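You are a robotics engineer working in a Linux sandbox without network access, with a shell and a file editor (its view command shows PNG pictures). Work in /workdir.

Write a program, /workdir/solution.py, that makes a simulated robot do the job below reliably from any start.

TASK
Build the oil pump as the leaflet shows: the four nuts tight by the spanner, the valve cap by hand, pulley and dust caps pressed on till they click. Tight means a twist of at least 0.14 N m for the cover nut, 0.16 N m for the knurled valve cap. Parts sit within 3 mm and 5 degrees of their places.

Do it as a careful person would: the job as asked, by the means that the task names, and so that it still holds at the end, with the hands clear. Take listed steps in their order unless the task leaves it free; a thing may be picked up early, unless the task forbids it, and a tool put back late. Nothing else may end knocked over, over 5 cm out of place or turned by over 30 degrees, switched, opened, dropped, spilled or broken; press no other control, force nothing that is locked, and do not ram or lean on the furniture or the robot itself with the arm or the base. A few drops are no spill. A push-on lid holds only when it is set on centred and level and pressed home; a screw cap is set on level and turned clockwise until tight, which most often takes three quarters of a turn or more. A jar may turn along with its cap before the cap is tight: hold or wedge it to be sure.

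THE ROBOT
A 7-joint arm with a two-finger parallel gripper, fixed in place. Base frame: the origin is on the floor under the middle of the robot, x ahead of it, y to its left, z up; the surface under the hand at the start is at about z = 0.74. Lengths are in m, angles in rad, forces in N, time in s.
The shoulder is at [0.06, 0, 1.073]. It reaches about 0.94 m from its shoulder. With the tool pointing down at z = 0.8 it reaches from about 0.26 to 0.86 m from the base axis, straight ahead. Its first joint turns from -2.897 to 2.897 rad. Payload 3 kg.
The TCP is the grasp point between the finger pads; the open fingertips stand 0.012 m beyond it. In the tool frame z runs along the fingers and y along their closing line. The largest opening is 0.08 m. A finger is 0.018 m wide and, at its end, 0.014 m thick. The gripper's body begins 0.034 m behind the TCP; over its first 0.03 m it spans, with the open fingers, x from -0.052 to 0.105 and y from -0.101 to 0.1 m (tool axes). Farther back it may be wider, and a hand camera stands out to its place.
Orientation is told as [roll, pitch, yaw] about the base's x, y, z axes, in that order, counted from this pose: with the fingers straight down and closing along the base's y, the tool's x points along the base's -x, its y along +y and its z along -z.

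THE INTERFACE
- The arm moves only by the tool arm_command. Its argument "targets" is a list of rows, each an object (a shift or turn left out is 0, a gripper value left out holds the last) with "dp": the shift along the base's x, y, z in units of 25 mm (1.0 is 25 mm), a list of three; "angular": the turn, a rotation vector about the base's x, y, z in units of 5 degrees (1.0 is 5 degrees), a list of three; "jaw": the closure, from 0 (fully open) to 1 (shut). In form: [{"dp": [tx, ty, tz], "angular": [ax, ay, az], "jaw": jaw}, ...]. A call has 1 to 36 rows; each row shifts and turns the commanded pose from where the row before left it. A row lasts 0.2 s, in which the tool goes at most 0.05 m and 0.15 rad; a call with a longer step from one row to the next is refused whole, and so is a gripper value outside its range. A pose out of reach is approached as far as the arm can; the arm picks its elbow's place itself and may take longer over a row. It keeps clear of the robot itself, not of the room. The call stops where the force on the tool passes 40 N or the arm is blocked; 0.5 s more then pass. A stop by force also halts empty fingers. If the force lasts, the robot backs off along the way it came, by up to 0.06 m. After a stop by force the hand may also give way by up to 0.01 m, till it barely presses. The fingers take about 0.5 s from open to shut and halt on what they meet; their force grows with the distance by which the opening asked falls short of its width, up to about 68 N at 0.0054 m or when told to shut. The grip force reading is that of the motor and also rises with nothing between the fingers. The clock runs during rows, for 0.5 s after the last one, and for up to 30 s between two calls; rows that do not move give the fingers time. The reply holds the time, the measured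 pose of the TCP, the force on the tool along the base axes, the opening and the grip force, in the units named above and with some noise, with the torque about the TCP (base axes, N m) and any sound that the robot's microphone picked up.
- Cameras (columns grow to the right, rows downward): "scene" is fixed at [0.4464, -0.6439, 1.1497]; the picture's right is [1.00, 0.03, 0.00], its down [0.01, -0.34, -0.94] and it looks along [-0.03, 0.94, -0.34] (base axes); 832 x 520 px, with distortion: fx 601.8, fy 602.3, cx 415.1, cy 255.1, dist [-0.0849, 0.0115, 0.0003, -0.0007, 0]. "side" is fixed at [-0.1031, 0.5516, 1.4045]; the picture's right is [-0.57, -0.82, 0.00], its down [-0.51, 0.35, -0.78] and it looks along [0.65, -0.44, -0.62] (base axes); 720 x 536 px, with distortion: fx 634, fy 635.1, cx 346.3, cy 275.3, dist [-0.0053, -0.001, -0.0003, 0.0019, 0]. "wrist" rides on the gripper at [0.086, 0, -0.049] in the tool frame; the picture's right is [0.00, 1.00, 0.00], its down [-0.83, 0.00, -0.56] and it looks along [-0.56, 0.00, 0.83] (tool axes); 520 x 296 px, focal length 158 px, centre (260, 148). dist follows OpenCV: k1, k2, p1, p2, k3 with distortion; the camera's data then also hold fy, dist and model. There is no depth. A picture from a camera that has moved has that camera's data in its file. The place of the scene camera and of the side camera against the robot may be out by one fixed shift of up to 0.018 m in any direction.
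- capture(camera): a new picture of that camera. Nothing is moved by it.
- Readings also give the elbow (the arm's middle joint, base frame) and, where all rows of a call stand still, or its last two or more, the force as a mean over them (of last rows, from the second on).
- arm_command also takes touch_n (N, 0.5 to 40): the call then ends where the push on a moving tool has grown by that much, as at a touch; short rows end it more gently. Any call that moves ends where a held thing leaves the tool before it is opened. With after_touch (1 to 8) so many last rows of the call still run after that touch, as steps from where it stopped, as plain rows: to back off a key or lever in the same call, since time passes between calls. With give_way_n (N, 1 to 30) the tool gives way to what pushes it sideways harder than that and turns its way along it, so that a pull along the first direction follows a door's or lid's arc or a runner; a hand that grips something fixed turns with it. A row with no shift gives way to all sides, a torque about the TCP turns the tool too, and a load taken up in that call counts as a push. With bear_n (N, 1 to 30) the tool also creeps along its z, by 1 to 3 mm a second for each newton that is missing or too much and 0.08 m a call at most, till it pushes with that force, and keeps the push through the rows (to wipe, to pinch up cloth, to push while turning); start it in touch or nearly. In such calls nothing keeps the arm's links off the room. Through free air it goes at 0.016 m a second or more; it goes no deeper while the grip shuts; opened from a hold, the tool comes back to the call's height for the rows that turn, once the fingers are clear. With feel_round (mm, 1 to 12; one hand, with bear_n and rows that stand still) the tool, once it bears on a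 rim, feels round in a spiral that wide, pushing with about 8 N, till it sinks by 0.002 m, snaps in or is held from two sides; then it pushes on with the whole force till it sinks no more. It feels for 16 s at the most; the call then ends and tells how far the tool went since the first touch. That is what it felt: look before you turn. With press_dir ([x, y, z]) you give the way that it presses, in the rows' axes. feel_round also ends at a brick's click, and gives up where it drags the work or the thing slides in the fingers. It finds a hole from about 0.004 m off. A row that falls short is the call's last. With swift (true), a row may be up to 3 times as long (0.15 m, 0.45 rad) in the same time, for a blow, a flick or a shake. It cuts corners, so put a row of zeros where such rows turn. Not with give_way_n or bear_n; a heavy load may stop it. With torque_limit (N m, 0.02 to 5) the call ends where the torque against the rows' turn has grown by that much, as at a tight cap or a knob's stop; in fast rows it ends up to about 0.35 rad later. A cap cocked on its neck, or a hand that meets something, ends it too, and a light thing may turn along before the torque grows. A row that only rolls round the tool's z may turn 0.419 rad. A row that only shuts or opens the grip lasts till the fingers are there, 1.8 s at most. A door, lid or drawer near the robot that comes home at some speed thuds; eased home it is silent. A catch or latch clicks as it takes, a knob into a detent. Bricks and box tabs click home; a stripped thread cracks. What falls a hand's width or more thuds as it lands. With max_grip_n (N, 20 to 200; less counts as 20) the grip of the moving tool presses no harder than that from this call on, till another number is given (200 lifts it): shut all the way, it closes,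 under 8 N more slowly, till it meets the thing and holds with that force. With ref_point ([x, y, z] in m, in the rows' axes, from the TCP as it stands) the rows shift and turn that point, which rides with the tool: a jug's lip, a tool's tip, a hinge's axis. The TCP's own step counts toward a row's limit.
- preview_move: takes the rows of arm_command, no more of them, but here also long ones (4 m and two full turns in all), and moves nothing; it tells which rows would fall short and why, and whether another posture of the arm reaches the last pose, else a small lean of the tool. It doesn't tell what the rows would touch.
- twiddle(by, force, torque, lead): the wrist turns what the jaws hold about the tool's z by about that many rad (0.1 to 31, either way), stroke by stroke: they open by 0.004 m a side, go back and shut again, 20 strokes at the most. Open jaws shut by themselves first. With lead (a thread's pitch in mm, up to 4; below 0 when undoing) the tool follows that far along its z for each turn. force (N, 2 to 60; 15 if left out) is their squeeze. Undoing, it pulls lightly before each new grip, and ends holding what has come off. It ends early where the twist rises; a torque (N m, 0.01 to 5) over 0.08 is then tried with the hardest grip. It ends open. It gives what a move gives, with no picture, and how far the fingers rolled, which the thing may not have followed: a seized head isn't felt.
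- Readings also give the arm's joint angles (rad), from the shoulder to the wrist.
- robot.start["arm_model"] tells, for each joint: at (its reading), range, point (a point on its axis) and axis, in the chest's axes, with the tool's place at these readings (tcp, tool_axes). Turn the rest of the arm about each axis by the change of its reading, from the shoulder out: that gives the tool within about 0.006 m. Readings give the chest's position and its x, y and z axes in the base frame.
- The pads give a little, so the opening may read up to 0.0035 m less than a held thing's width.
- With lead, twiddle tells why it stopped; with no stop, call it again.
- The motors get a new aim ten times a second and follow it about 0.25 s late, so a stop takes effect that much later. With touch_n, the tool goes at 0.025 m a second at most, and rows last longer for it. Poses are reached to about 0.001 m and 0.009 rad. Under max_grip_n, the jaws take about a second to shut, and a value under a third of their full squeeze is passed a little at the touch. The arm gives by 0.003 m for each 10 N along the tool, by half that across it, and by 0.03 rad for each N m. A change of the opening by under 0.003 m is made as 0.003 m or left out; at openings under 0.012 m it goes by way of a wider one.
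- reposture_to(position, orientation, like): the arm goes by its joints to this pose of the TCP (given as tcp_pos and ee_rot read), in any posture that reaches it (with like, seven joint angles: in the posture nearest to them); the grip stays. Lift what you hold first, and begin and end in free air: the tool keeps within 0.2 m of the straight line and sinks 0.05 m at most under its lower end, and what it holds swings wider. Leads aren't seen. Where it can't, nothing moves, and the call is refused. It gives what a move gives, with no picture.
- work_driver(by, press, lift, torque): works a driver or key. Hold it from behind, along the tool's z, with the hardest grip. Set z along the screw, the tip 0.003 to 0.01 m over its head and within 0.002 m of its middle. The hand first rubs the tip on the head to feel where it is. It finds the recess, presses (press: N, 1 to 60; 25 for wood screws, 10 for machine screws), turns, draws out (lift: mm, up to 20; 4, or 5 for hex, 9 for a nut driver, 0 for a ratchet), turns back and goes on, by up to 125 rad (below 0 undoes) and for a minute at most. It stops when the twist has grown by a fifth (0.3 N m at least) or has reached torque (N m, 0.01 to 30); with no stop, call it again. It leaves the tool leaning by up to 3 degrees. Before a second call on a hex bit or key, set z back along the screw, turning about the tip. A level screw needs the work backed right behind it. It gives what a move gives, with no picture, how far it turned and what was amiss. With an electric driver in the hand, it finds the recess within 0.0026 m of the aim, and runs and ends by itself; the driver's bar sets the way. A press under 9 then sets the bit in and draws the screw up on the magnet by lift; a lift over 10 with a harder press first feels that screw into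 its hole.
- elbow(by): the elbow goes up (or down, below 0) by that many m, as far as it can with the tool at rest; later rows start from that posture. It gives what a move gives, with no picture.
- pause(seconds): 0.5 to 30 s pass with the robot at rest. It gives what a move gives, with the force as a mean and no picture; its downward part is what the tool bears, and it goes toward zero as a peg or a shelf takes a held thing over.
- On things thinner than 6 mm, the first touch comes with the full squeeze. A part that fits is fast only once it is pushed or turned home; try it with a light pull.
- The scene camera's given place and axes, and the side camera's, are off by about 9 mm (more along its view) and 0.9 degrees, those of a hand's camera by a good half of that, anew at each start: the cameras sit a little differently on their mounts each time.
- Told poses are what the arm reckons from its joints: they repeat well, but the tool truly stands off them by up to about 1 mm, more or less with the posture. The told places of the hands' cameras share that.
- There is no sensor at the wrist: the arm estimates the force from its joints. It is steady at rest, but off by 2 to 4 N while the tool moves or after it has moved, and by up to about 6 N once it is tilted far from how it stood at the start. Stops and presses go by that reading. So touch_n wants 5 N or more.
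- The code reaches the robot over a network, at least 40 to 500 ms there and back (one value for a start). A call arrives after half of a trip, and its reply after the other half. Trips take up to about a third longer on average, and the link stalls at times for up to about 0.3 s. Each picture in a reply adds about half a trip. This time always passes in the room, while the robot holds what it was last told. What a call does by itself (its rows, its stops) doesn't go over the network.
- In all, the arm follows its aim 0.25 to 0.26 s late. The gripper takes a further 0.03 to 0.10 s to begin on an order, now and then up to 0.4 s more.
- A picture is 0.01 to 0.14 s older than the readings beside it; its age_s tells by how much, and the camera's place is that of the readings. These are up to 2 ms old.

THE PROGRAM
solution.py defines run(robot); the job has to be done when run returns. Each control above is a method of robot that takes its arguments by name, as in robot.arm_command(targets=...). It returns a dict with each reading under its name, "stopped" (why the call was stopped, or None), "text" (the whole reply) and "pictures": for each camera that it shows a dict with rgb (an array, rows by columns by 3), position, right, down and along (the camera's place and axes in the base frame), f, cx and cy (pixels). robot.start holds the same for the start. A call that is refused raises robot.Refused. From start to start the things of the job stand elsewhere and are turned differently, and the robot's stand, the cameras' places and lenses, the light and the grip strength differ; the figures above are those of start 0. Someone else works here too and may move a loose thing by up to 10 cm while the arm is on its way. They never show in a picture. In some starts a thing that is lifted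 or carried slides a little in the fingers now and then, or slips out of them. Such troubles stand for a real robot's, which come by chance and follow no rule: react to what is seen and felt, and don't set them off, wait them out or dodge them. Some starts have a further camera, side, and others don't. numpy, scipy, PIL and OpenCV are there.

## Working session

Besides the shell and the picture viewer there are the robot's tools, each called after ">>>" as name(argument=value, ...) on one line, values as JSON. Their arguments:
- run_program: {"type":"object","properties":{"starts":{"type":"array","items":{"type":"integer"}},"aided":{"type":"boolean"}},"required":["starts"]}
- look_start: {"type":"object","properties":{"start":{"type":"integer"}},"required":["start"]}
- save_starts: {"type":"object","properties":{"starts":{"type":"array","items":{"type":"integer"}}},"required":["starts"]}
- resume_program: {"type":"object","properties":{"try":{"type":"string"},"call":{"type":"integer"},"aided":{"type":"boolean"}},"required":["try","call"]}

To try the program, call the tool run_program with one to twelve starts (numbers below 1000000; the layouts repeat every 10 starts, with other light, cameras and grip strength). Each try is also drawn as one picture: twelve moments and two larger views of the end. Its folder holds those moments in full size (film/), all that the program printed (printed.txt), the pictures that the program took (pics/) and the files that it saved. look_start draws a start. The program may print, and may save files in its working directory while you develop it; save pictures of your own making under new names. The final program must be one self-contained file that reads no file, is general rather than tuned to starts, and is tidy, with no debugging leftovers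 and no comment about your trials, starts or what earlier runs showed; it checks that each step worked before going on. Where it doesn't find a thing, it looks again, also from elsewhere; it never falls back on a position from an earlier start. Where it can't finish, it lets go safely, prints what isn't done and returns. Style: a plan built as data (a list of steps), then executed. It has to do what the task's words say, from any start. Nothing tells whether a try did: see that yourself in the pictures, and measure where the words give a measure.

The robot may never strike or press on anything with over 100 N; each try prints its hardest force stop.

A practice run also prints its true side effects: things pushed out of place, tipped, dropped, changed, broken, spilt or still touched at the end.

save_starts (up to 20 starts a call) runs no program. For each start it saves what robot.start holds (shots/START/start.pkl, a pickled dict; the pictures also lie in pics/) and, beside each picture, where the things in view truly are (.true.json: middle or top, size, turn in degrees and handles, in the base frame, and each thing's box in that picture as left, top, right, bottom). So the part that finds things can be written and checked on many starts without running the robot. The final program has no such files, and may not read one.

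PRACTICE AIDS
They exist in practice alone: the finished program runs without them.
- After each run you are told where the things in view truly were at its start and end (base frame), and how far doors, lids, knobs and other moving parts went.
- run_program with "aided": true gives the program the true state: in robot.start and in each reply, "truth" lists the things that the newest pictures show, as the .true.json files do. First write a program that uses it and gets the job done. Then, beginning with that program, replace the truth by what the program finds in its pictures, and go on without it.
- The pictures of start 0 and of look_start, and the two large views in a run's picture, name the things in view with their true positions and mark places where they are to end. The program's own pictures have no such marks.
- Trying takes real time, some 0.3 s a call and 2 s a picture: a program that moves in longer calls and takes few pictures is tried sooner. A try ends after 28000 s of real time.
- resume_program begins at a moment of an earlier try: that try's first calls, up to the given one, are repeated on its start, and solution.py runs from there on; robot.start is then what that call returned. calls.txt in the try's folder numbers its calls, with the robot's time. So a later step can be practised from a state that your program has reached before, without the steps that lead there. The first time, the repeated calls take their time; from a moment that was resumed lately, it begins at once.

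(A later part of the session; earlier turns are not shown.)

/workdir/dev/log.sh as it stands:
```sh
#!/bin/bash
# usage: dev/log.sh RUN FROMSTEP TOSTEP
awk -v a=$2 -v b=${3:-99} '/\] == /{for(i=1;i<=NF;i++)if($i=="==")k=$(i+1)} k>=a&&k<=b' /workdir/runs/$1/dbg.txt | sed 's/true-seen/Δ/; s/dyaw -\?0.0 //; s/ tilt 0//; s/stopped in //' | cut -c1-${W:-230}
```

>>> run_program(starts=[520,521,522,523,524,525,526,527,528,529])

```text
start 520: the program ran to its end; ended at 2549 s after 1401 calls; force stops 0; side effects: none; picture: runs/058_start520/film.png
truly, at the start (base frame, m): bronze bush middle [0.61, 0.187, 0.749], turned 179.0 degrees; dowel pin middle [0.356, -0.103, 0.765], turned -85.0 degrees; bronze bush middle [0.646, 0.154, 0.749], turned -109.0 degrees; dowel pin middle [0.361, -0.155, 0.765], turned -85.0 degrees; shaft seal middle [0.582, -0.002, 0.745], turned -87.0 degrees; gear chamber middle [0.353, 0.446, 0.764], turned -96.0 degrees; copper gasket middle [0.452, 0.436, 0.767], turned -96.0 degrees; pump cover middle [0.557, 0.426, 0.764], turned -96.0 degrees; long-shaft gear middle [0.404, 0.104, 0.779], turned -151.0 degrees; short-shaft gear middle [0.325, 0.126, 0.763], turned 132.0 degrees; valve piston middle [0.359, 0.238, 0.748], turned -173.0 degrees; valve spring middle [0.51, -0.141, 0.765], turned -85.0 degrees; cover nut middle [0.406, -0.099, 0.759], turned -85.0 degrees; cover nut middle [0.411, -0.15, 0.759], turned -85.0 degrees; cover nut middle [0.462, 0.058, 0.755], turned 43.0 degrees; cover nut middle [0.46, -0.146, 0.759], turned -85.0 degrees
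truly, at the end (base frame, m): bronze bush middle [0.485, 0.159, 0.771], turned 44.0 degrees; dowel pin middle [0.485, 0.186, 0.789], turned -107.0 degrees; bronze bush middle [0.485, 0.129, 0.771], turned 178.0 degrees; dowel pin middle [0.485, 0.102, 0.789], turned -100.0 degrees; shaft seal middle [0.485, 0.159, 0.823], turned -57.0 degrees; gear chamber middle [0.485, 0.144, 0.79], turned -90.0 degrees; copper gasket middle [0.485, 0.144, 0.801], turned -90.0 degrees; pump cover middle [0.485, 0.144, 0.812], turned -90.0 degrees; long-shaft gear middle [0.485, 0.159, 0.806], turned 150.0 degrees; short-shaft gear middle [0.485, 0.129, 0.79], turned -45.0 degrees; valve piston middle [0.485, 0.062, 0.768], turned -130.0 degrees; valve spring middle [0.485, 0.062, 0.787], turned -53.0 degrees; cover nut middle [0.406, -0.099, 0.759], turned -85.0 degrees; cover nut middle [0.411, -0.15, 0.759], turned -85.0 degrees; cover nut middle [0.504, 0.102, 0.82], turned -142.0 degrees; cover nut middle [0.461, -0.146, 0.759], turned -85.0 degrees
set in a bush: the part has slipped out of the fingers
set in a bush: the part has slipped out of the fingers
set in the long gear: the part has slipped out of the fingers
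set on the cover: the part has slipped out of the fingers
set on the cover: the part has slipped out of the fingers
set in the piston: the part has slipped out of the fingers
set in the shaft seal: the part has slipped out of the fingers
press on a dust cap: the part has slipped out of the fingers
press on a dust cap: the dust cap did not click
the pump is built

start 521: the program ran to its end; ended at 1962 s after 1163 calls; force stops 0; side effects: none; picture: runs/058_start521/film.png
truly, at the start (base frame, m): bronze bush middle [0.559, 0.029, 0.749], turned 125.0 degrees; dowel pin middle [0.331, -0.173, 0.765], turned -131.0 degrees; bronze bush middle [0.706, -0.175, 0.749], turned 93.0 degrees; dowel pin middle [0.296, -0.212, 0.765], turned -131.0 degrees; shaft seal middle [0.541, -0.165, 0.755], turned -139.0 degrees; gear chamber middle [0.748, 0.157, 0.764], turned -138.0 degrees; copper gasket middle [0.815, 0.082, 0.767], turned -138.0 degrees; pump cover middle [0.885, 0.004, 0.764], turned -138.0 degrees; long-shaft gear middle [0.468, -0.035, 0.779], turned 45.0 degrees; short-shaft gear middle [0.681, -0.243, 0.763], turned -40.0 degrees; valve piston middle [0.496, -0.088, 0.748], turned -50.0 degrees; valve spring middle [0.469, -0.105, 0.751], turned -87.0 degrees; cover nut middle [0.416, -0.071, 0.745], turned 152.0 degrees; cover nut middle [0.334, -0.245, 0.759], turned -131.0 degrees; cover nut middle [0.406, -0.239, 0.759], turned -131.0 degrees; cover nut middle [0.371, -0.278, 0.759], turned -131.0 degrees
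truly, at the end (base frame, m): bronze bush middle [0.611, -0.146, 0.771], turned 111.0 degrees; dowel pin middle [0.651, -0.105, 0.789], turned 159.0 degrees; bronze bush middle [0.632, -0.124, 0.771], turned 22.0 degrees; dowel pin middle [0.592, -0.165, 0.789], turned -179.0 degrees; shaft seal middle [0.541, -0.165, 0.755], turned -139.0 degrees; gear chamber middle [0.622, -0.135, 0.79], turned -135.0 degrees; copper gasket middle [0.812, 0.049, 0.763], turned -177.0 degrees; pump cover middle [0.622, -0.135, 0.81], turned -135.0 degrees; long-shaft gear middle [0.632, -0.124, 0.806], turned 28.0 degrees; short-shaft gear middle [0.611, -0.145, 0.79], turned -15.0 degrees; valve piston middle [0.496, -0.088, 0.748], turned -50.0 degrees; valve spring middle [0.469, -0.105, 0.751], turned -87.0 degrees; cover nut middle [0.605, -0.178, 0.82], turned 8.0 degrees; cover nut middle [0.334, -0.245, 0.759], turned -131.0 degrees; cover nut middle [0.406, -0.239, 0.759], turned -131.0 degrees; cover nut middle [0.371, -0.278, 0.759], turned -131.0 degrees
set in a dowel: the part has slipped out of the fingers
set in the short gear: the part has slipped out of the fingers
lay on the gasket: the part has slipped out of the fingers
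lay on the gasket: the part has slipped out of the fingers
lay on the gasket: no gasket is to be seen
lay on the gasket: no gasket is to be seen
lay on the gasket: no gasket is to be seen
lay on the gasket: no gasket is to be seen
lay on the gasket: no gasket is to be seen
lay on the gasket: no gasket is to be seen
FAILED 9
the cover has left its place
set on the cover: the fingers met something on their way to the cover

start 522: the program ran to its end; ended at 2294 s after 1490 calls; force stops 0; side effects: none; picture: runs/058_start522/film.png
truly, at the start (base frame, m): bronze bush middle [0.623, 0.42, 0.763], turned -89.0 degrees; dowel pin middle [0.358, 0.016, 0.765], turned -88.0 degrees; bronze bush middle [0.415, 0.245, 0.749], turned 75.0 degrees; dowel pin middle [0.36, -0.036, 0.765], turned -88.0 degrees; shaft seal middle [0.418, 0.089, 0.745], turned 160.0 degrees; gear chamber middle [0.399, 0.505, 0.764], turned -89.0 degrees; copper gasket middle [0.499, 0.506, 0.767], turned -89.0 degrees; pump cover middle [0.604, 0.507, 0.764], turned -89.0 degrees; long-shaft gear middle [0.594, 0.231, 0.779], turned 73.0 degrees; short-shaft gear middle [0.338, 0.225, 0.763], turned 140.0 degrees; valve piston middle [0.705, 0.212, 0.748], turned 122.0 degrees; valve spring middle [0.357, 0.11, 0.751], turned -161.0 degrees; cover nut middle [0.396, 0.161, 0.745], turned 112.0 degrees; cover nut middle [0.41, -0.034, 0.759], turned -88.0 degrees; cover nut middle [0.535, 0.138, 0.755], turned -107.0 degrees; cover nut middle [0.46, -0.032, 0.759], turned -88.0 degrees
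truly, at the end (base frame, m): bronze bush middle [0.535, 0.229, 0.771], turned -75.0 degrees; dowel pin middle [0.535, 0.286, 0.789], turned -133.0 degrees; bronze bush middle [0.535, 0.258, 0.771], turned 75.0 degrees; dowel pin middle [0.535, 0.202, 0.789], turned -125.0 degrees; shaft seal middle [0.535, 0.259, 0.823], turned 178.0 degrees; gear chamber middle [0.534, 0.244, 0.79], turned -90.0 degrees; copper gasket middle [0.534, 0.244, 0.801], turned -90.0 degrees; pump cover middle [0.535, 0.244, 0.812], turned -90.0 degrees; long-shaft gear middle [0.535, 0.258, 0.806], turned 120.0 degrees; short-shaft gear middle [0.535, 0.229, 0.79], turned 165.0 degrees; valve piston middle [0.535, 0.162, 0.768], turned 137.0 degrees; valve spring middle [0.535, 0.161, 0.787], turned -161.0 degrees; cover nut middle [0.35, 0.116, 0.746], turned 162.0 degrees; cover nut middle [0.41, -0.034, 0.759], turned -88.0 degrees; cover nut middle [0.554, 0.202, 0.82], turned 52.0 degrees; cover nut middle [0.46, -0.032, 0.759], turned -88.0 degrees
set on the chamber: the part has slipped out of the fingers
set on the chamber: the part has slipped out of the fingers
set in the short gear: the part has slipped out of the fingers
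run down a nut: the part has slipped out of the fingers
tighten a nut: the part has slipped out of the fingers
tighten a nut: the part has slipped out of the fingers
tighten a nut: the spanner is not where it was
tighten a nut: the fingers have no room at the spanner
tighten a nut: the fingers met something on their way to the spanner
tighten a nut: the fingers have no room at the spanner
tighten a nut: 
BUG Traceback (most recent call last):
  File "solution.py", line 1999, in carry_out
    step.action(builder, step)
    ~~~~~~~~~~~^^^^^^^^^^^^^^^
  File "solution.py", line 2158, in _fake
    b.move(next(h for h in hs if strain(h)<1)); b.check_hold()
           ~~~~^^^^^^^^^^^^^^^^^^^^^^^^^^^^^^
StopIteration

screw on the valve cap: the part has slipped out of the fingers
the nut has left its place
press on a dust cap: the part has slipped out of the fingers
the pump is built

start 523: the program ran to its end; ended at 2811 s after 1563 calls; force stops 1, the hardest at 40 N; side effects: pump pulley is still touched; picture: runs/058_start523/film.png
truly, at the start (base frame, m): bronze bush middle [0.724, 0.442, 0.763], turned -91.0 degrees; dowel pin middle [0.463, 0.045, 0.765], turned -92.0 degrees; bronze bush middle [0.496, 0.221, 0.749], turned 92.0 degrees; dowel pin middle [0.461, -0.007, 0.765], turned -92.0 degrees; shaft seal middle [0.687, 0.284, 0.745], turned 22.0 degrees; gear chamber middle [0.503, 0.533, 0.764], turned -91.0 degrees; copper gasket middle [0.603, 0.531, 0.767], turned -91.0 degrees; pump cover middle [0.708, 0.529, 0.764], turned -91.0 degrees; long-shaft gear middle [0.506, 0.272, 0.779], turned -73.0 degrees; short-shaft gear middle [0.395, 0.182, 0.763], turned -58.0 degrees; valve piston middle [0.441, 0.268, 0.748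], turned -139.0 degrees; valve spring middle [0.773, -0.024, 0.751], turned 66.0 degrees; cover nut middle [0.444, 0.233, 0.745], turned 113.0 degrees; cover nut middle [0.511, -0.01, 0.759], turned -92.0 degrees; cover nut middle [0.563, 0.04, 0.759], turned -92.0 degrees; cover nut middle [0.561, -0.012, 0.759], turned -92.0 degrees
truly, at the end (base frame, m): bronze bush middle [0.585, 0.229, 0.771], turned -75.0 degrees; dowel pin middle [0.585, 0.286, 0.789], turned -136.0 degrees; bronze bush middle [0.585, 0.259, 0.771], turned 153.0 degrees; dowel pin middle [0.585, 0.202, 0.789], turned -148.0 degrees; shaft seal middle [0.591, 0.263, 0.819], turned -92.0 degrees; gear chamber middle [0.585, 0.244, 0.79], turned -90.0 degrees; copper gasket middle [0.585, 0.244, 0.801], turned -90.0 degrees; pump cover middle [0.586, 0.244, 0.803], turned -90.0 degrees; long-shaft gear middle [0.41, 0.298, 0.755], turned -88.0 degrees; short-shaft gear middle [0.395, 0.182, 0.763], turned -58.0 degrees; valve piston middle [0.585, 0.162, 0.768], turned 30.0 degrees; valve spring middle [0.585, 0.162, 0.787], turned -21.0 degrees; cover nut middle [0.604, 0.202, 0.82], turned -7.0 degrees; cover nut middle [0.511, -0.01, 0.759], turned -92.0 degrees; cover nut middle [0.563, 0.04, 0.759], turned -92.0 degrees; cover nut middle [0.561, -0.012, 0.759], turned -92.0 degrees
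= self.fetch(step, self.goal_of(step)), frame(z=step.entry - step.release + 4)
                                  ~~~~~~~~~~~~^^^^^^
  File "solution.py", line 1619, in goal_of
    mate = next(thing for thing in self.bench.built if thing.shape is LONG_GEAR)
StopIteration

set in the short gear: 
BUG Traceback (most recent call last):
  File "solution.py", line 1999, in carry_out
    step.action(builder, step)
    ~~~~~~~~~~~^^^^^^^^^^^^^^^
  File "solution.py", line 1717, in set_in
    goal = self.bring(step)
  File "solution.py", line 1659, in bring
    goal, over = self.fetch(step, self.goal_of(step)), frame(z=step.entry - step.release + 4)
                                  ~~~~~~~~~~~~^^^^^^
  File "solution.py", line 1619, in goal_of
    mate = next(thing for thing in self.bench.built if thing.shape is LONG_GEAR)
StopIteration

set in the short gear: 
BUG Traceback (most recent call last):
  File "solution.py", line 1999, in carry_out
    step.action(builder, step)
    ~~~~~~~~~~~^^^^^^^^^^^^^^^
  File "solution.py", line 1717, in set_in
    goal = self.bring(step)
  File "solution.py", line 1659, in bring
    goal, over = self.fetch(step, self.goal_of(step)), frame(z=step.entry - step.release + 4)
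                                  ~~~~~~~~~~~~^^^^^^
  File "solution.py", line 1619, in goal_of
    mate = next(thing for thing in self.bench.built if thing.shape is LONG_GEAR)
StopIteration

set in the short gear: 
BUG Traceback (most recent call last):
  File "solution.py", line 1999, in carry_out
    step.action(builder, step)
    ~~~~~~~~~~~^^^^^^^^^^^^^^^
  File "solution.py", line 1717, in set_in
    goal = self.bring(step)
  File "solution.py", line 1659, in bring
    goal, over = self.fetch(step, self.goal_of(step)), frame(z=step.entry - step.release + 4)
                                  ~~~~~~~~~~~~^^^^^^
  File "solution.py", line 1619, in goal_of
    mate = next(thing for thing in self.bench.built if thing.shape is LONG_GEAR)
StopIteration

FAILED 8
set on the cover: the part has slipped out of the fingers
the seal has left its place
run down a nut: the part has slipped out of the fingers
set in the spring: the part has slipped out of the fingers
set in the spring: the fingers have no room at the spring
set in the shaft seal: the part has slipped out of the fingers
press on the pulley: the pulley did not click
press on the pulley: the pulley did not click
press on the pulley: the pulley did not click
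press on the pulley: the pulley did not click

start 524: the program ran to its end; ended at 1775 s after 1193 calls; force stops 1, the hardest at 40 N; side effects: none; picture: runs/058_start524/film.png
truly, at the start (base frame, m): bronze bush middle [0.255, 0.436, 0.749], turned -83.0 degrees; dowel pin middle [0.332, 0.33, 0.765], turned -53.0 degrees; bronze bush middle [0.108, 0.412, 0.749], turned 50.0 degrees; dowel pin middle [0.363, 0.288, 0.765], turned -53.0 degrees; shaft seal middle [0.371, 0.545, 0.745], turned -152.0 degrees; gear chamber middle [-0.046, 0.66, 0.764], turned -49.0 degrees; copper gasket middle [0.03, 0.725, 0.767], turned -49.0 degrees; pump cover middle [0.11, 0.793, 0.764], turned -49.0 degrees; long-shaft gear middle [0.171, 0.45, 0.779], turned 105.0 degrees; short-shaft gear middle [0.079, 0.622, 0.767], turned -49.0 degrees; valve piston middle [0.292, 0.634, 0.748], turned 5.0 degrees; valve spring middle [0.403, 0.629, 0.751], turned 117.0 degrees; cover nut middle [0.176, 0.38, 0.745], turned -99.0 degrees; cover nut middle [0.403, 0.318, 0.759], turned -53.0 degrees; cover nut middle [0.412, 0.39, 0.759], turned -53.0 degrees; cover nut middle [0.443, 0.348, 0.759], turned -53.0 degrees
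truly, at the end (base frame, m): bronze bush middle [0.266, 0.562, 0.771], turned 7.0 degrees; dowel pin middle [0.247, 0.581, 0.789], turned -101.0 degrees; bronze bush middle [0.287, 0.54, 0.771], turned -87.0 degrees; dowel pin middle [0.306, 0.521, 0.789], turned -95.0 degrees; shaft seal middle [0.266, 0.562, 0.823], turned 105.0 degrees; gear chamber middle [0.276, 0.551, 0.79], turned -45.0 degrees; copper gasket middle [0.276, 0.551, 0.801], turned -45.0 degrees; pump cover middle [0.276, 0.552, 0.812], turned -45.0 degrees; long-shaft gear middle [0.266, 0.562, 0.806], turned 105.0 degrees; short-shaft gear middle [0.287, 0.54, 0.79], turned -60.0 degrees; valve piston middle [0.556, 0.613, 0.746], turned -94.0 degrees; valve spring middle [0.335, 0.493, 0.771], turned -139.0 degrees; cover nut middle [0.32, 0.535, 0.82], turned 97.0 degrees; cover nut middle [0.403, 0.318, 0.759], turned -53.0 degrees; cover nut middle [0.412, 0.39, 0.759], turned -53.0 degrees; cover nut middle [0.444, 0.348, 0.759], turned -53.0 degrees
set in a bush: the part has slipped out of the fingers
set on the chamber: the part has slipped out of the fingers
set on the chamber: the fingers met something on their way to the chamber
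set on the chamber: the fingers met something on their way to the chamber
lay on the gasket: the part has slipped out of the fingers
tighten a nut: the part has slipped out of the fingers
set in the piston: the part has slipped out of the fingers
screw on the valve cap: the part has slipped out of the fingers
the pump is built

start 525: the program ran to its end; ended at 1844 s after 982 calls; force stops 0; side effects: pump cover is still touched; picture: runs/058_start525/film.png
truly, at the start (base frame, m): bronze bush middle [0.152, 0.77, 0.763], turned -48.0 degrees; dowel pin middle [0.317, 0.336, 0.765], turned -37.0 degrees; bronze bush middle [0.162, 0.572, 0.759], turned -88.0 degrees; dowel pin middle [0.358, 0.304, 0.765], turned -37.0 degrees; shaft seal middle [0.361, 0.678, 0.745], turned 26.0 degrees; gear chamber middle [-0.072, 0.687, 0.764], turned -48.0 degrees; copper gasket middle [0.003, 0.754, 0.767], turned -48.0 degrees; pump cover middle [0.081, 0.823, 0.764], turned -48.0 degrees; long-shaft gear middle [0.307, 0.621, 0.779], turned 53.0 degrees; short-shaft gear middle [0.16, 0.449, 0.763], turned -35.0 degrees; valve piston middle [0.19, 0.399, 0.748], turned 79.0 degrees; valve spring middle [0.086, 0.5, 0.751], turned 56.0 degrees; cover nut middle [0.347, 0.375, 0.759], turned -37.0 degrees; cover nut middle [0.388, 0.344, 0.759], turned -37.0 degrees; cover nut middle [0.277, 0.512, 0.755], turned -53.0 degrees; cover nut middle [0.418, 0.384, 0.759], turned -37.0 degrees
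truly, at the end (base frame, m): bronze bush middle [0.252, 0.575, 0.771], turned -49.0 degrees; dowel pin middle [0.211, 0.616, 0.789], turned -90.0 degrees; bronze bush middle [0.231, 0.596, 0.771], turned -122.0 degrees; dowel pin middle [0.271, 0.556, 0.789], turned -85.0 degrees; shaft seal middle [0.361, 0.678, 0.745], turned 26.0 degrees; gear chamber middle [0.241, 0.586, 0.79], turned -45.0 degrees; copper gasket middle [0.241, 0.586, 0.801], turned -45.0 degrees; pump cover middle [0.302, 0.722, 0.75], turned 15.0 degrees; long-shaft gear middle [0.231, 0.596, 0.806], turned 49.0 degrees; short-shaft gear middle [0.252, 0.575, 0.79], turned -34.0 degrees; valve piston middle [0.19, 0.399, 0.748], turned 79.0 degrees; valve spring middle [0.086, 0.5, 0.751], turned 56.0 degrees; cover nut middle [0.347, 0.375, 0.759], turned -37.0 degrees; cover nut middle [0.388, 0.344, 0.759], turned -37.0 degrees; cover nut middle [0.248, 0.399, 0.745], turned -30.0 degrees; cover nut middle [0.418, 0.384, 0.759], turned -37.0 degrees
set in a bush: the part has slipped out of the fingers
set in the long gear: the part has slipped out of the fingers
set on the cover: the part has slipped out of the fingers
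the cover has left its place
the cover has left its place
the cover has left its place
the cover has left its place
the cover has left its place
set on the cover: there is no good hold on the cover
the cover has left its place
the cover has left its place
the cover has left its place
the cover has left its place
the cover has left its place
the cover has left its place

start 526: the program ran to its end; ended at 2050 s after 1227 calls; force stops 0; side effects: none; picture: runs/058_start526/film.png
truly, at the start (base frame, m): bronze bush middle [0.466, 0.557, 0.749], turned 88.0 degrees; dowel pin middle [0.435, 0.31, 0.765], turned -53.0 degrees; bronze bush middle [0.278, 0.429, 0.749], turned 39.0 degrees; dowel pin middle [0.466, 0.268, 0.765], turned -53.0 degrees; shaft seal middle [0.474, 0.436, 0.751], turned -117.0 degrees; gear chamber middle [0.087, 0.601, 0.764], turned -39.0 degrees; copper gasket middle [0.15, 0.679, 0.767], turned -39.0 degrees; pump cover middle [0.216, 0.76, 0.764], turned -39.0 degrees; long-shaft gear middle [0.219, 0.403, 0.779], turned -172.0 degrees; short-shaft gear middle [0.297, 0.324, 0.763], turned 134.0 degrees; valve piston middle [0.503, 0.492, 0.748], turned -94.0 degrees; valve spring middle [0.332, 0.553, 0.761], turned -137.0 degrees; cover nut middle [0.264, 0.363, 0.745], turned -119.0 degrees; cover nut middle [0.507, 0.298, 0.759], turned -53.0 degrees; cover nut middle [0.429, 0.429, 0.755], turned 150.0 degrees; cover nut middle [0.547, 0.328, 0.759], turned -53.0 degrees
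truly, at the end (base frame, m): bronze bush middle [0.372, 0.526, 0.771], turned 40.0 degrees; dowel pin middle [0.353, 0.545, 0.789], turned 95.0 degrees; bronze bush middle [0.393, 0.505, 0.771], turned 99.0 degrees; dowel pin middle [0.412, 0.486, 0.789], turned -82.0 degrees; shaft seal middle [0.372, 0.527, 0.823], turned -114.0 degrees; gear chamber middle [0.383, 0.515, 0.79], turned -45.0 degrees; copper gasket middle [0.383, 0.515, 0.801], turned -45.0 degrees; pump cover middle [0.383, 0.516, 0.812], turned -45.0 degrees; long-shaft gear middle [0.372, 0.527, 0.806], turned -179.0 degrees; short-shaft gear middle [0.393, 0.505, 0.79], turned -75.0 degrees; valve piston middle [0.441, 0.458, 0.768], turned -34.0 degrees; cover nut middle [0.264, 0.363, 0.745], turned -119.0 degrees; cover nut middle [0.507, 0.298, 0.759], turned -53.0 degrees; cover nut middle [0.426, 0.499, 0.82], turned -37.0 degrees; cover nut middle [0.547, 0.328, 0.759], turned -53.0 degrees; knurled valve cap middle [0.441, 0.457, 0.795], turned 37.0 degrees
set in a dowel: the part has slipped out of the fingers
set in a dowel: the fingers met something on their way to the dowel
set in the short gear: the part has slipped out of the fingers
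lay on the gasket: the part has slipped out of the fingers
lay on the gasket: the part has slipped out of the fingers
run down a nut: the nut is not where it was
tighten a nut: the part has slipped out of the fingers
set in the spring: the part has slipped out of the fingers
press on the pulley: the part has slipped out of the fingers
the pump is built

start 527: the program ran to its end; ended at 2320 s after 1256 calls; force stops 1, the hardest at 40 N; side effects: pump idler gear on the floor; pump board is still touched; picture: runs/058_start527/film.png
truly, at the start (base frame, m): bronze bush middle [0.27, 0.743, 0.763], turned -43.0 degrees; dowel pin middle [0.397, 0.235, 0.765], turned -32.0 degrees; bronze bush middle [0.243, 0.513, 0.759], turned -160.0 degrees; dowel pin middle [0.441, 0.207, 0.765], turned -32.0 degrees; shaft seal middle [0.257, 0.335, 0.745], turned -35.0 degrees; gear chamber middle [0.163, 0.424, 0.75], turned 17.0 degrees; copper gasket middle [0.123, 0.712, 0.767], turned -43.0 degrees; pump cover middle [0.194, 0.789, 0.764], turned -43.0 degrees; long-shaft gear middle [0.132, 0.561, 0.783], turned -43.0 degrees; short-shaft gear middle [0.31, 0.378, 0.763], turned 168.0 degrees; valve piston middle [0.483, 0.588, 0.748], turned 61.0 degrees; valve spring middle [0.378, 0.594, 0.751], turned -134.0 degrees; cover nut middle [0.423, 0.277, 0.759], turned -32.0 degrees; cover nut middle [0.467, 0.25, 0.759], turned -32.0 degrees; cover nut middle [0.363, 0.416, 0.755], turned 29.0 degrees; cover nut middle [0.494, 0.292, 0.759], turned -32.0 degrees
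truly, at the end (base frame, m): 
set on the chamber: the part has slipped out of the fingers
set in the short gear: the part has slipped out of the fingers
set in the short gear: the short gear is not where it was
set in the short gear: the fingers did not close well on the short gear
set in the short gear: the short gear is not where it was
set in the short gear: the fingers did not close well on the short gear
the short gear has left its place
set in the short gear: the fingers did not close well on the short gear
set in the short gear: the short gear is not where it was
set in the short gear: the fingers did not close well on the short gear
FAILED 8
run down a nut: the part has slipped out of the fingers
tighten a nut: the part has slipped out of the fingers
the short gear has left its place

start 528: the program ran to its end; ended at 1610 s after 1105 calls; force stops 1, the hardest at 40 N; side effects: none; picture: runs/058_start528/film.png
truly, at the start (base frame, m): bronze bush middle [-0.001, 0.44, 0.749], turned 105.0 degrees; dowel pin middle [0.304, 0.306, 0.765], turned -46.0 degrees; bronze bush middle [0.308, 0.495, 0.759], turned 64.0 degrees; dowel pin middle [0.34, 0.269, 0.765], turned -46.0 degrees; shaft seal middle [0.21, 0.357, 0.745], turned 126.0 degrees; gear chamber middle [-0.052, 0.65, 0.764], turned -43.0 degrees; copper gasket middle [0.016, 0.723, 0.767], turned -43.0 degrees; pump cover middle [0.088, 0.799, 0.764], turned -43.0 degrees; long-shaft gear middle [0.185, 0.457, 0.779], turned -79.0 degrees; short-shaft gear middle [0.275, 0.59, 0.763], turned 28.0 degrees; valve piston middle [0.13, 0.387, 0.748], turned -134.0 degrees; valve spring middle [0.313, 0.621, 0.751], turned -31.0 degrees; cover nut middle [0.154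, 0.354, 0.745], turned -91.0 degrees; cover nut middle [0.377, 0.303, 0.759], turned -46.0 degrees; cover nut middle [0.248, 0.447, 0.755], turned -85.0 degrees; cover nut middle [0.413, 0.338, 0.759], turned -46.0 degrees
truly, at the end (base frame, m): bronze bush middle [0.252, 0.505, 0.771], turned 90.0 degrees; dowel pin middle [0.212, 0.545, 0.789], turned -91.0 degrees; bronze bush middle [0.231, 0.526, 0.771], turned 79.0 degrees; dowel pin middle [0.271, 0.486, 0.789], turned -91.0 degrees; shaft seal middle [0.23, 0.525, 0.823], turned 137.0 degrees; gear chamber middle [0.241, 0.515, 0.79], turned -45.0 degrees; copper gasket middle [0.241, 0.515, 0.801], turned -45.0 degrees; pump cover middle [0.241, 0.515, 0.812], turned -45.0 degrees; long-shaft gear middle [0.231, 0.525, 0.806], turned -73.0 degrees; short-shaft gear middle [0.252, 0.505, 0.79], turned -61.0 degrees; valve piston middle [0.299, 0.457, 0.768], turned -147.0 degrees; valve spring middle [0.299, 0.457, 0.787], turned -99.0 degrees; cover nut middle [0.154, 0.354, 0.745], turned -91.0 degrees; cover nut middle [0.377, 0.303, 0.759], turned -46.0 degrees; cover nut middle [0.284, 0.499, 0.82], turned 157.0 degrees; cover nut middle [0.413, 0.338, 0.759], turned -46.0 degrees
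set in a dowel: the part has slipped out of the fingers
set in the long gear: the part has slipped out of the fingers
set on the cover: the part has slipped out of the fingers
run down a nut: the part has slipped out of the fingers
set in the spring: the part has slipped out of the fingers
set in the shaft seal: the part has slipped out of the fingers
the pump is built

start 529: the program ran to its end; ended at 1770 s after 1159 calls; force stops 3, the hardest at 40 N; side effects: none; picture: runs/058_start529/film.png
truly, at the start (base frame, m): bronze bush middle [0.687, 0.3, 0.749], turned 175.0 degrees; dowel pin middle [0.406, 0.088, 0.765], turned -91.0 degrees; bronze bush middle [0.389, 0.233, 0.749], turned -171.0 degrees; dowel pin middle [0.405, 0.036, 0.765], turned -91.0 degrees; shaft seal middle [0.665, 0.148, 0.745], turned -20.0 degrees; gear chamber middle [0.415, 0.583, 0.764], turned -90.0 degrees; copper gasket middle [0.515, 0.583, 0.767], turned -90.0 degrees; pump cover middle [0.62, 0.583, 0.764], turned -90.0 degrees; long-shaft gear middle [0.414, 0.373, 0.779], turned 52.0 degrees; short-shaft gear middle [0.639, 0.333, 0.763], turned 90.0 degrees; valve piston middle [0.602, 0.258, 0.748], turned -141.0 degrees; valve spring middle [0.629, 0.193, 0.751], turned -175.0 degrees; cover nut middle [0.456, 0.087, 0.759], turned -91.0 degrees; cover nut middle [0.455, 0.035, 0.759], turned -91.0 degrees; cover nut middle [0.51, 0.218, 0.755], turned -34.0 degrees; cover nut middle [0.505, 0.034, 0.759], turned -91.0 degrees
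truly, at the end (base frame, m): bronze bush middle [0.535, 0.309, 0.771], turned -106.0 degrees; dowel pin middle [0.535, 0.336, 0.789], turned -153.0 degrees; bronze bush middle [0.535, 0.279, 0.771], turned -137.0 degrees; dowel pin middle [0.535, 0.252, 0.789], turned -136.0 degrees; shaft seal middle [0.535, 0.309, 0.823], turned 5.0 degrees; gear chamber middle [0.535, 0.294, 0.79], turned -90.0 degrees; copper gasket middle [0.535, 0.294, 0.801], turned -90.0 degrees; pump cover middle [0.535, 0.294, 0.812], turned -90.0 degrees; long-shaft gear middle [0.535, 0.31, 0.806], turned 45.0 degrees; short-shaft gear middle [0.535, 0.279, 0.79], turned 35.0 degrees; valve piston middle [0.724, 0.14, 0.746], turned -48.0 degrees; valve spring middle [0.535, 0.212, 0.771], turned -117.0 degrees; cover nut middle [0.456, 0.087, 0.759], turned -91.0 degrees; cover nut middle [0.455, 0.035, 0.759], turned -91.0 degrees; cover nut middle [0.554, 0.252, 0.82], turned 112.0 degrees; cover nut middle [0.505, 0.034, 0.759], turned -91.0 degrees
set in a bush: the part has slipped out of the fingers
set on the chamber: the part has slipped out of the fingers
lay on the gasket: the part has slipped out of the fingers
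lay on the gasket: the gasket is not in its place
tighten a nut: the part has slipped out of the fingers
set in the piston: the part has slipped out of the fingers
screw on the valve cap: the part has slipped out of the fingers
screw on the valve cap: the valve cap does not take the thread
the valve cap has left its place
the pump is built
```

```bash
cd /workdir; for s in 524 529 520; do W=230 dev/log.sh 058_start$s 21 21 | grep -v "\] grasp" | head -24; done
```

```text
[837 t1246] == 21 set in the piston (81.7, 0) cpu 387 real 2108
[847 t1257] visit piston 1 (-55.2,74.4,0.0|45.1) 1.21 
[855 t1270] took (-54.9,74.0,0.0|45.1) 0.98  hand (-55.1,73.8,38.7|-89.7|-0.2,-12.1) hold (-5.1,0.0,-22.5|135.0|8.5,-8.5) w10.0
[856 t1274]    stop:  thud  z123.5 [0.3, 1.3, 2.1] w18.1
[857 t1275] INJECTED drop of piston row 16 of 23 thud
[857 t1275] PRINT set in the piston: the part has slipped out of the fingers
[876 t1293] candidates piston []
[876 t1293] searched (65.6,9.5,99.4|-60.7|-0.1,0.4) missing [('piston', [])] last ('spanner', '(354.1,-1.8,24.0|81.0)', np.float64(1.07)) cpu 394
[880 t1303] seated True (81.7,0.0,20.0|-60.7) 1.16 
[728 t1101] == 21 set in the piston (81.7, 0) cpu 312 real 1846
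[738 t1112] visit piston 1 (36.2,66.4,0.0|-0.0) 1.16 
[746 t1124] took (36.0,66.3,0.0|-0.0) 0.92  hand (36.2,66.4,38.7|-90.0|-0.0,-22.2) hold (-9.0,0.0,-21.6|90.0|22.0,-0.0) w10.4
[748 t1129] INJECTED drop of piston row 14 of 21 None
[748 t1129] PRINT set in the piston: the part has slipped out of the fingers
[767 t1149] candidates piston [('(147.6,194.4,5.2|-37.2|-0.1,90.9)', np.float64(0.43)), ('(157.4,190.1,0.4|-131.0|2.0,24.3)', np.float64(0.25)), ('(145.9,187.5,11.8|-39.8|-3.7,64.5)', np.float64(0.21)), ('(153.1,185.8,12.0|-129.9|
[773 t1163] visit piston 3 (151.7,194.2,1.3|-43.6|-1.4,24.0) 0.54 
[779 t1172] visit piston 3 (160.8,185.2,5.9|129.9|-0.0,90.0) 0.43 
[785 t1179] visit piston 3 (152.0,191.3,8.2|-15.8|9.1,20.5) 0.53 
[791 t1187] visit piston 3 (152.6,181.3,16.0|140.2|4.8,17.0) 0.30 
[791 t1187] searched (75.6,8.7,76.0|-91.1|0.1,-0.3) missing [('piston', [])] last ('spanner', '(348.7,4.1,24.0|87.9)', np.float64(1.01)) cpu 326
[795 t1194] seated True (81.7,0.0,20.0|-91.1) 0.66 
[876 t1619] == 21 set in the piston (81.7, 0) cpu 385 real 2378
[888 t1639] visit piston 1 (-93.4,-126.8,0.0|-0.0) 1.16 
[895 t1650] took (-94.1,-126.0,0.0|-0.0) 1.10  hand (-93.8,-126.1,36.6|-179.9) hold (0.4,0.0,-21.0|-180.0) w10.4
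[897 t1655] INJECTED drop of piston row 12 of 19 None
[897 t1655] PRINT set in the piston: the part has slipped out of the fingers
[916 t1678] candidates piston [('(66.1,-40.8,16.3|-7.5|-0.3,92.5)', np.float64(0.51)), ('(81.0,-42.7,15.7|173.6|0.4,87.0)', np.float64(0.48)), ('(75.4,-39.8,10.3|-130.5|-2.0,23.6)', np.float64(0.39)), ('(69.2,-48.7,101.9|0.2|-4.3,
[922 t1693] visit piston 3 (81.6,-43.1,15.9|170.7|-0.0,90.0) 0.63 
[928 t1701] visit piston 3 (66.4,-40.6,15.9|-7.9|-0.0,90.0) 0.59 
[934 t1710] visit piston 3 (81.6,-42.6,15.9|172.6|-0.0,90.0) 0.51 
[940 t1719] visit piston 3 (74.6,-47.1,104.4|-164.3|-8.5,37.3) 0.17 
[946 t1727] visit piston 3 (60.6,-76.2,89.9|-12.3|-1.9,35.5) 0.23 
[946 t1727] searched (49.9,-23.0,100.2|-24.4|-0.2,0.1) missing [] last ('piston', '(81.6,-43.1,15.9|170.7|-0.0,90.0)', np.float64(0.63)) cpu 403
[962 t1751] visit piston 3 (81.5,-42.9,15.9|170.6|-0.0,90.0) 0.55 
[971 t1769] took (66.3,-40.3,15.9|170.6|-0.0,-90.0) 0.47  hand (81.2,-42.8,41.9|-9.2|0.1,60.0) hold (0.4,0.0,-17.9|-180.0|-0.0,-30.0) w10.7
[975 t1779] put down (66.3,-127.6,0.0|-150.4) hand (58.7,-131.6,39.8|29.6|0.2,-26.4)
[979 t1792] visit piston 1 (65.8,-127.5,0.0|-150.4) 1.14 
[989 t1807] took (65.2,-127.0,0.0|-150.4) 0.97  hand (65.5,-127.4,37.0|149.7) hold (0.3,0.0,-20.9|60.0) w10.4
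[993 t1815] lowered True (81.8,-0.0,46.2|-149.8) [0.9 0.4 3.1]
[999 t1823] seated True (81.7,0.0,20.0|-149.8) 0.92 
```

```bash
cd /workdir && W=200 dev/log.sh 058_start521 9 9 | grep -v "\] grasp" | head -32; W=170 dev/log.sh 058_start525 10 10 | grep -v "\] grasp" | head -30
```

```text
[436 t697] == 9 lay on the gasket (0, 0) cpu 137 real 880
[446 t710] visit gasket 1 (-290.3,-17.9,26.0|176.7) 1.00 
[454 t721] took (-290.3,-17.8,26.0|176.8) 0.95  hand (-290.3,-17.7,50.3|176.8) hold (-0.1,0.0,-9.5|0.0) w57.1
[456 t730] INJECTED drop of gasket row 14 of 18 None
[456 t730] PRINT lay on the gasket: the part has slipped out of the fingers
[475 t751] candidates gasket [('(-73.4,-30.4,34.2|151.2|-47.8,19.5)', np.float64(0.92))]
[481 t787] visit gasket 3 (-73.3,-30.2,33.4|151.2|-47.7,19.2) 0.96 
[481 t787] searched (-20.9,-2.0,116.9|179.9) missing [] last ('gasket', '(-73.3,-30.2,33.4|151.2|-47.7,19.2)', np.float64(0.96)) cpu 196
[495 t805] visit gasket 3 (-73.3,-30.4,33.5|151.2|-47.8,19.0) 0.96 
[500 t823]    stop: row 16: touch   z31.7 [1.4, -0.1, -1.0] w65.5
[501 t825]    stop: row 1: the held thing left the tool   z31.9 [2.5, 1.2, -2.3] w39.5
[502 t826] took (-73.3,-30.5,33.9|151.1|-47.7,19.3) 0.88  hand (-86.0,-24.6,47.9|165.0|-23.3,-14.2) hold (-11.4,2.1,6.2|-2.1|-24.4,38.8) w24.6
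[503 t829] put down (78.1,-35.7,10.0|0.0) hand (-64.4,-143.0,47.0|164.9|-23.3,-14.2)
[503 t829] PRINT lay on the gasket: the part has slipped out of the fingers
[522 t851] candidates gasket [('(-45.6,112.8,41.4|127.2|40.4,-28.7)', np.float64(0.2))]
[528 t888] visit gasket 3 (-38.6,98.4,32.2|127.3|41.1,-25.8) 0.00 
[528 t888] searched (-53.3,-149.9,49.0|151.0|-47.5,19.0) missing [('gasket', [])] last ('seal', '(78.1,-35.7,10.0|0.0)', np.float64(1.11)) cpu 269
[584 t948] candidates gasket [('(337.4,195.2,49.4|106.9|52.2,1.0)', np.float64(0.16))]
[590 t989] visit gasket 3 (335.9,198.9,48.4|106.3|28.3,-1.4) 0.00 
[590 t989] searched () missing [('gasket', [])] last ('seal', '(78.1,-35.7,10.0|0.0)', np.float64(1.11)) cpu 323
[638 t1043] candidates gasket [('(-82.7,198.7,42.3|117.4|-5.5,36.4)', np.float64(0.16)), ('(58.9,190.7,43.3|4.7|-47.8,5.6)', np.float64(0.3))]
[644 t1081] visit gasket 3 (-80.2,190.4,47.9|-67.9|-18.9,-40.1) 0.07 
[650 t1089] visit gasket 3 (39.7,193.6,42.8|-179.8|20.2,0.6) 0.01 
[650 t1089] PRINT lay on the gasket: no gasket is to be seen
[699 t1142] candidates gasket [('(373.2,208.3,39.2|85.4|51.6,4.8)', np.float64(0.26)), ('(109.1,188.3,44.5|178.0|50.4,0.8)', np.float64(0.28)), ('(-371.7,-142.9,35.1|92.4|-53.3,2.4)', np.float64(0.19)
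[705 t1182] visit gasket 3 (371.8,209.9,44.7|-91.9|-36.6,-3.1) 0.00 
[711 t1193] visit gasket 3 (99.3,189.0,50.4|178.3|25.3,-0.7) 0.01 
[717 t1202] visit gasket 3 (-375.6,-110.1,31.3|-88.8|56.4,-0.5) 0.15 
[723 t1211] visit gasket 3 (-36.8,208.7,36.8|-178.5|54.7,-5.5) 0.24 
[723 t1211] PRINT lay on the gasket: no gasket is to be seen
[772 t1264] candidates gasket [('(363.7,198.9,53.5|81.6|53.3,8.4)', np.float64(0.17))]
[778 t1305] visit gasket 3 (362.3,209.8,52.5|85.8|57.7,3.7) 0.00 
[413 t678] == 10 set on the cover (0, 0) cpu 114 real 762
[423 t692] visit cover 1 (-281.7,54.7,14.0|-3.1) 0.89 
[431 t704] took (-281.6,54.6,14.0|-3.2) 0.76  hand (-280.8,54.7,46.1|176.9|0.2,-22.1) hold (-5.8,0.0,-15.6|-180.0|-0.0,-22.0) w57.8
[433 t711] INJECTED drop of cover row 13 of 18 None
[433 t711] PRINT set on the cover: the part has slipped out of the fingers
[454 t737] visit pulley 1 (-179.8,-14.5,14.0|0.0) 0.99 
[454 t737] candidates cover [('(-173.2,30.1,23.9|178.3|14.5,3.3)', np.float64(0.56))]
[460 t773] visit cover 3 (-173.5,29.9,24.9|-2.5|-13.7,-5.3) 0.66 
[460 t773] searched (-40.3,7.7,119.3|-0.5) missing [] last ('cover', '(-173.5,29.9,24.9|-2.5|-13.7,-5.3)', np.float64(0.66)) cpu 244
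[474 t796] visit cover 3 (-173.7,30.1,24.6|177.5|13.7,5.4) 0.67 
[481 t812] took (-173.7,29.9,24.8|177.5|13.8,5.3) 0.67  hand (-173.5,34.1,56.7|176.4|14.0,-4.6) hold (-1.5,0.0,-15.9|0.0|0.0,10.0) w57.8
[483 t817] hold seen [-0.4, -0.0, -0.1] [-0.2, -0.2, 0.0] 0.71  w57.8 
[484 t820]    stop: row 5: touch   z25.0 [-1.0, -0.3, -1.6] w57.8
[486 t822] put down (-53.5,135.7,0.0|59.9) hand (-54.5,134.4,50.9|59.9|0.2,-10.0)
[488 t825] visit cover 1 (-55.0,136.8,0.0|62.8) 0.18 
[488 t825] PRINT the cover has left its place
[506 t846] candidates cover [('(-53.6,136.6,8.3|59.8|-1.4,6.3)', np.float64(0.72))]
[512 t883] visit cover 3 (-53.7,136.5,8.6|59.8|-1.5,6.3) 0.73 
[512 t883] searched (-55.0,136.8,0.0|62.8) missing [] last ('cover', '(-53.7,136.5,8.6|59.8|-1.5,6.3)', np.float64(0.73)) cpu 337
[518 t890] visit cover 3 (-53.9,136.6,8.6|-120.2|1.5,-6.4) 0.70 
[525 t906] took (-53.8,136.5,8.6|-120.4|1.6,-6.2) 0.67  hand (-53.3,136.6,36.7|-120.5|1.5,3.6) hold (1.6,0.0,-11.9|0.0|0.0,-10.0) w57.8
[527 t908] hold seen [0.2, -0.0, -0.2] [-0.1, -0.1, 0.3] 0.53  w57.8 
[528 t910]    stop: row 5: touch   z21.0 [-0.2, 0.6, -4.3] w57.8
[530 t913] put down (-53.5,135.8,0.0|-119.8) hand (-53.5,135.8,51.7|-119.8|0.0,9.7)
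[532 t918] visit cover 1 (-53.8,137.9,0.0|-117.4) 0.27 
[532 t918] PRINT the cover has left its place
[550 t938] candidates cover [('(-53.5,137.3,8.9|60.5|-1.7,6.4)', np.float64(0.71))]
[556 t975] visit cover 3 (-53.5,137.5,8.2|-119.6|1.6,-6.1) 0.72 
[556 t975] searched (-53.8,137.9,0.0|-117.4) missing [] last ('cover', '(-53.5,137.5,8.2|-119.6|1.6,-6.1)', np.float64(0.72)) cpu 424
[562 t982] visit cover 3 (-53.5,137.3,8.5|-119.4|1.9,-6.3) 0.70 
```

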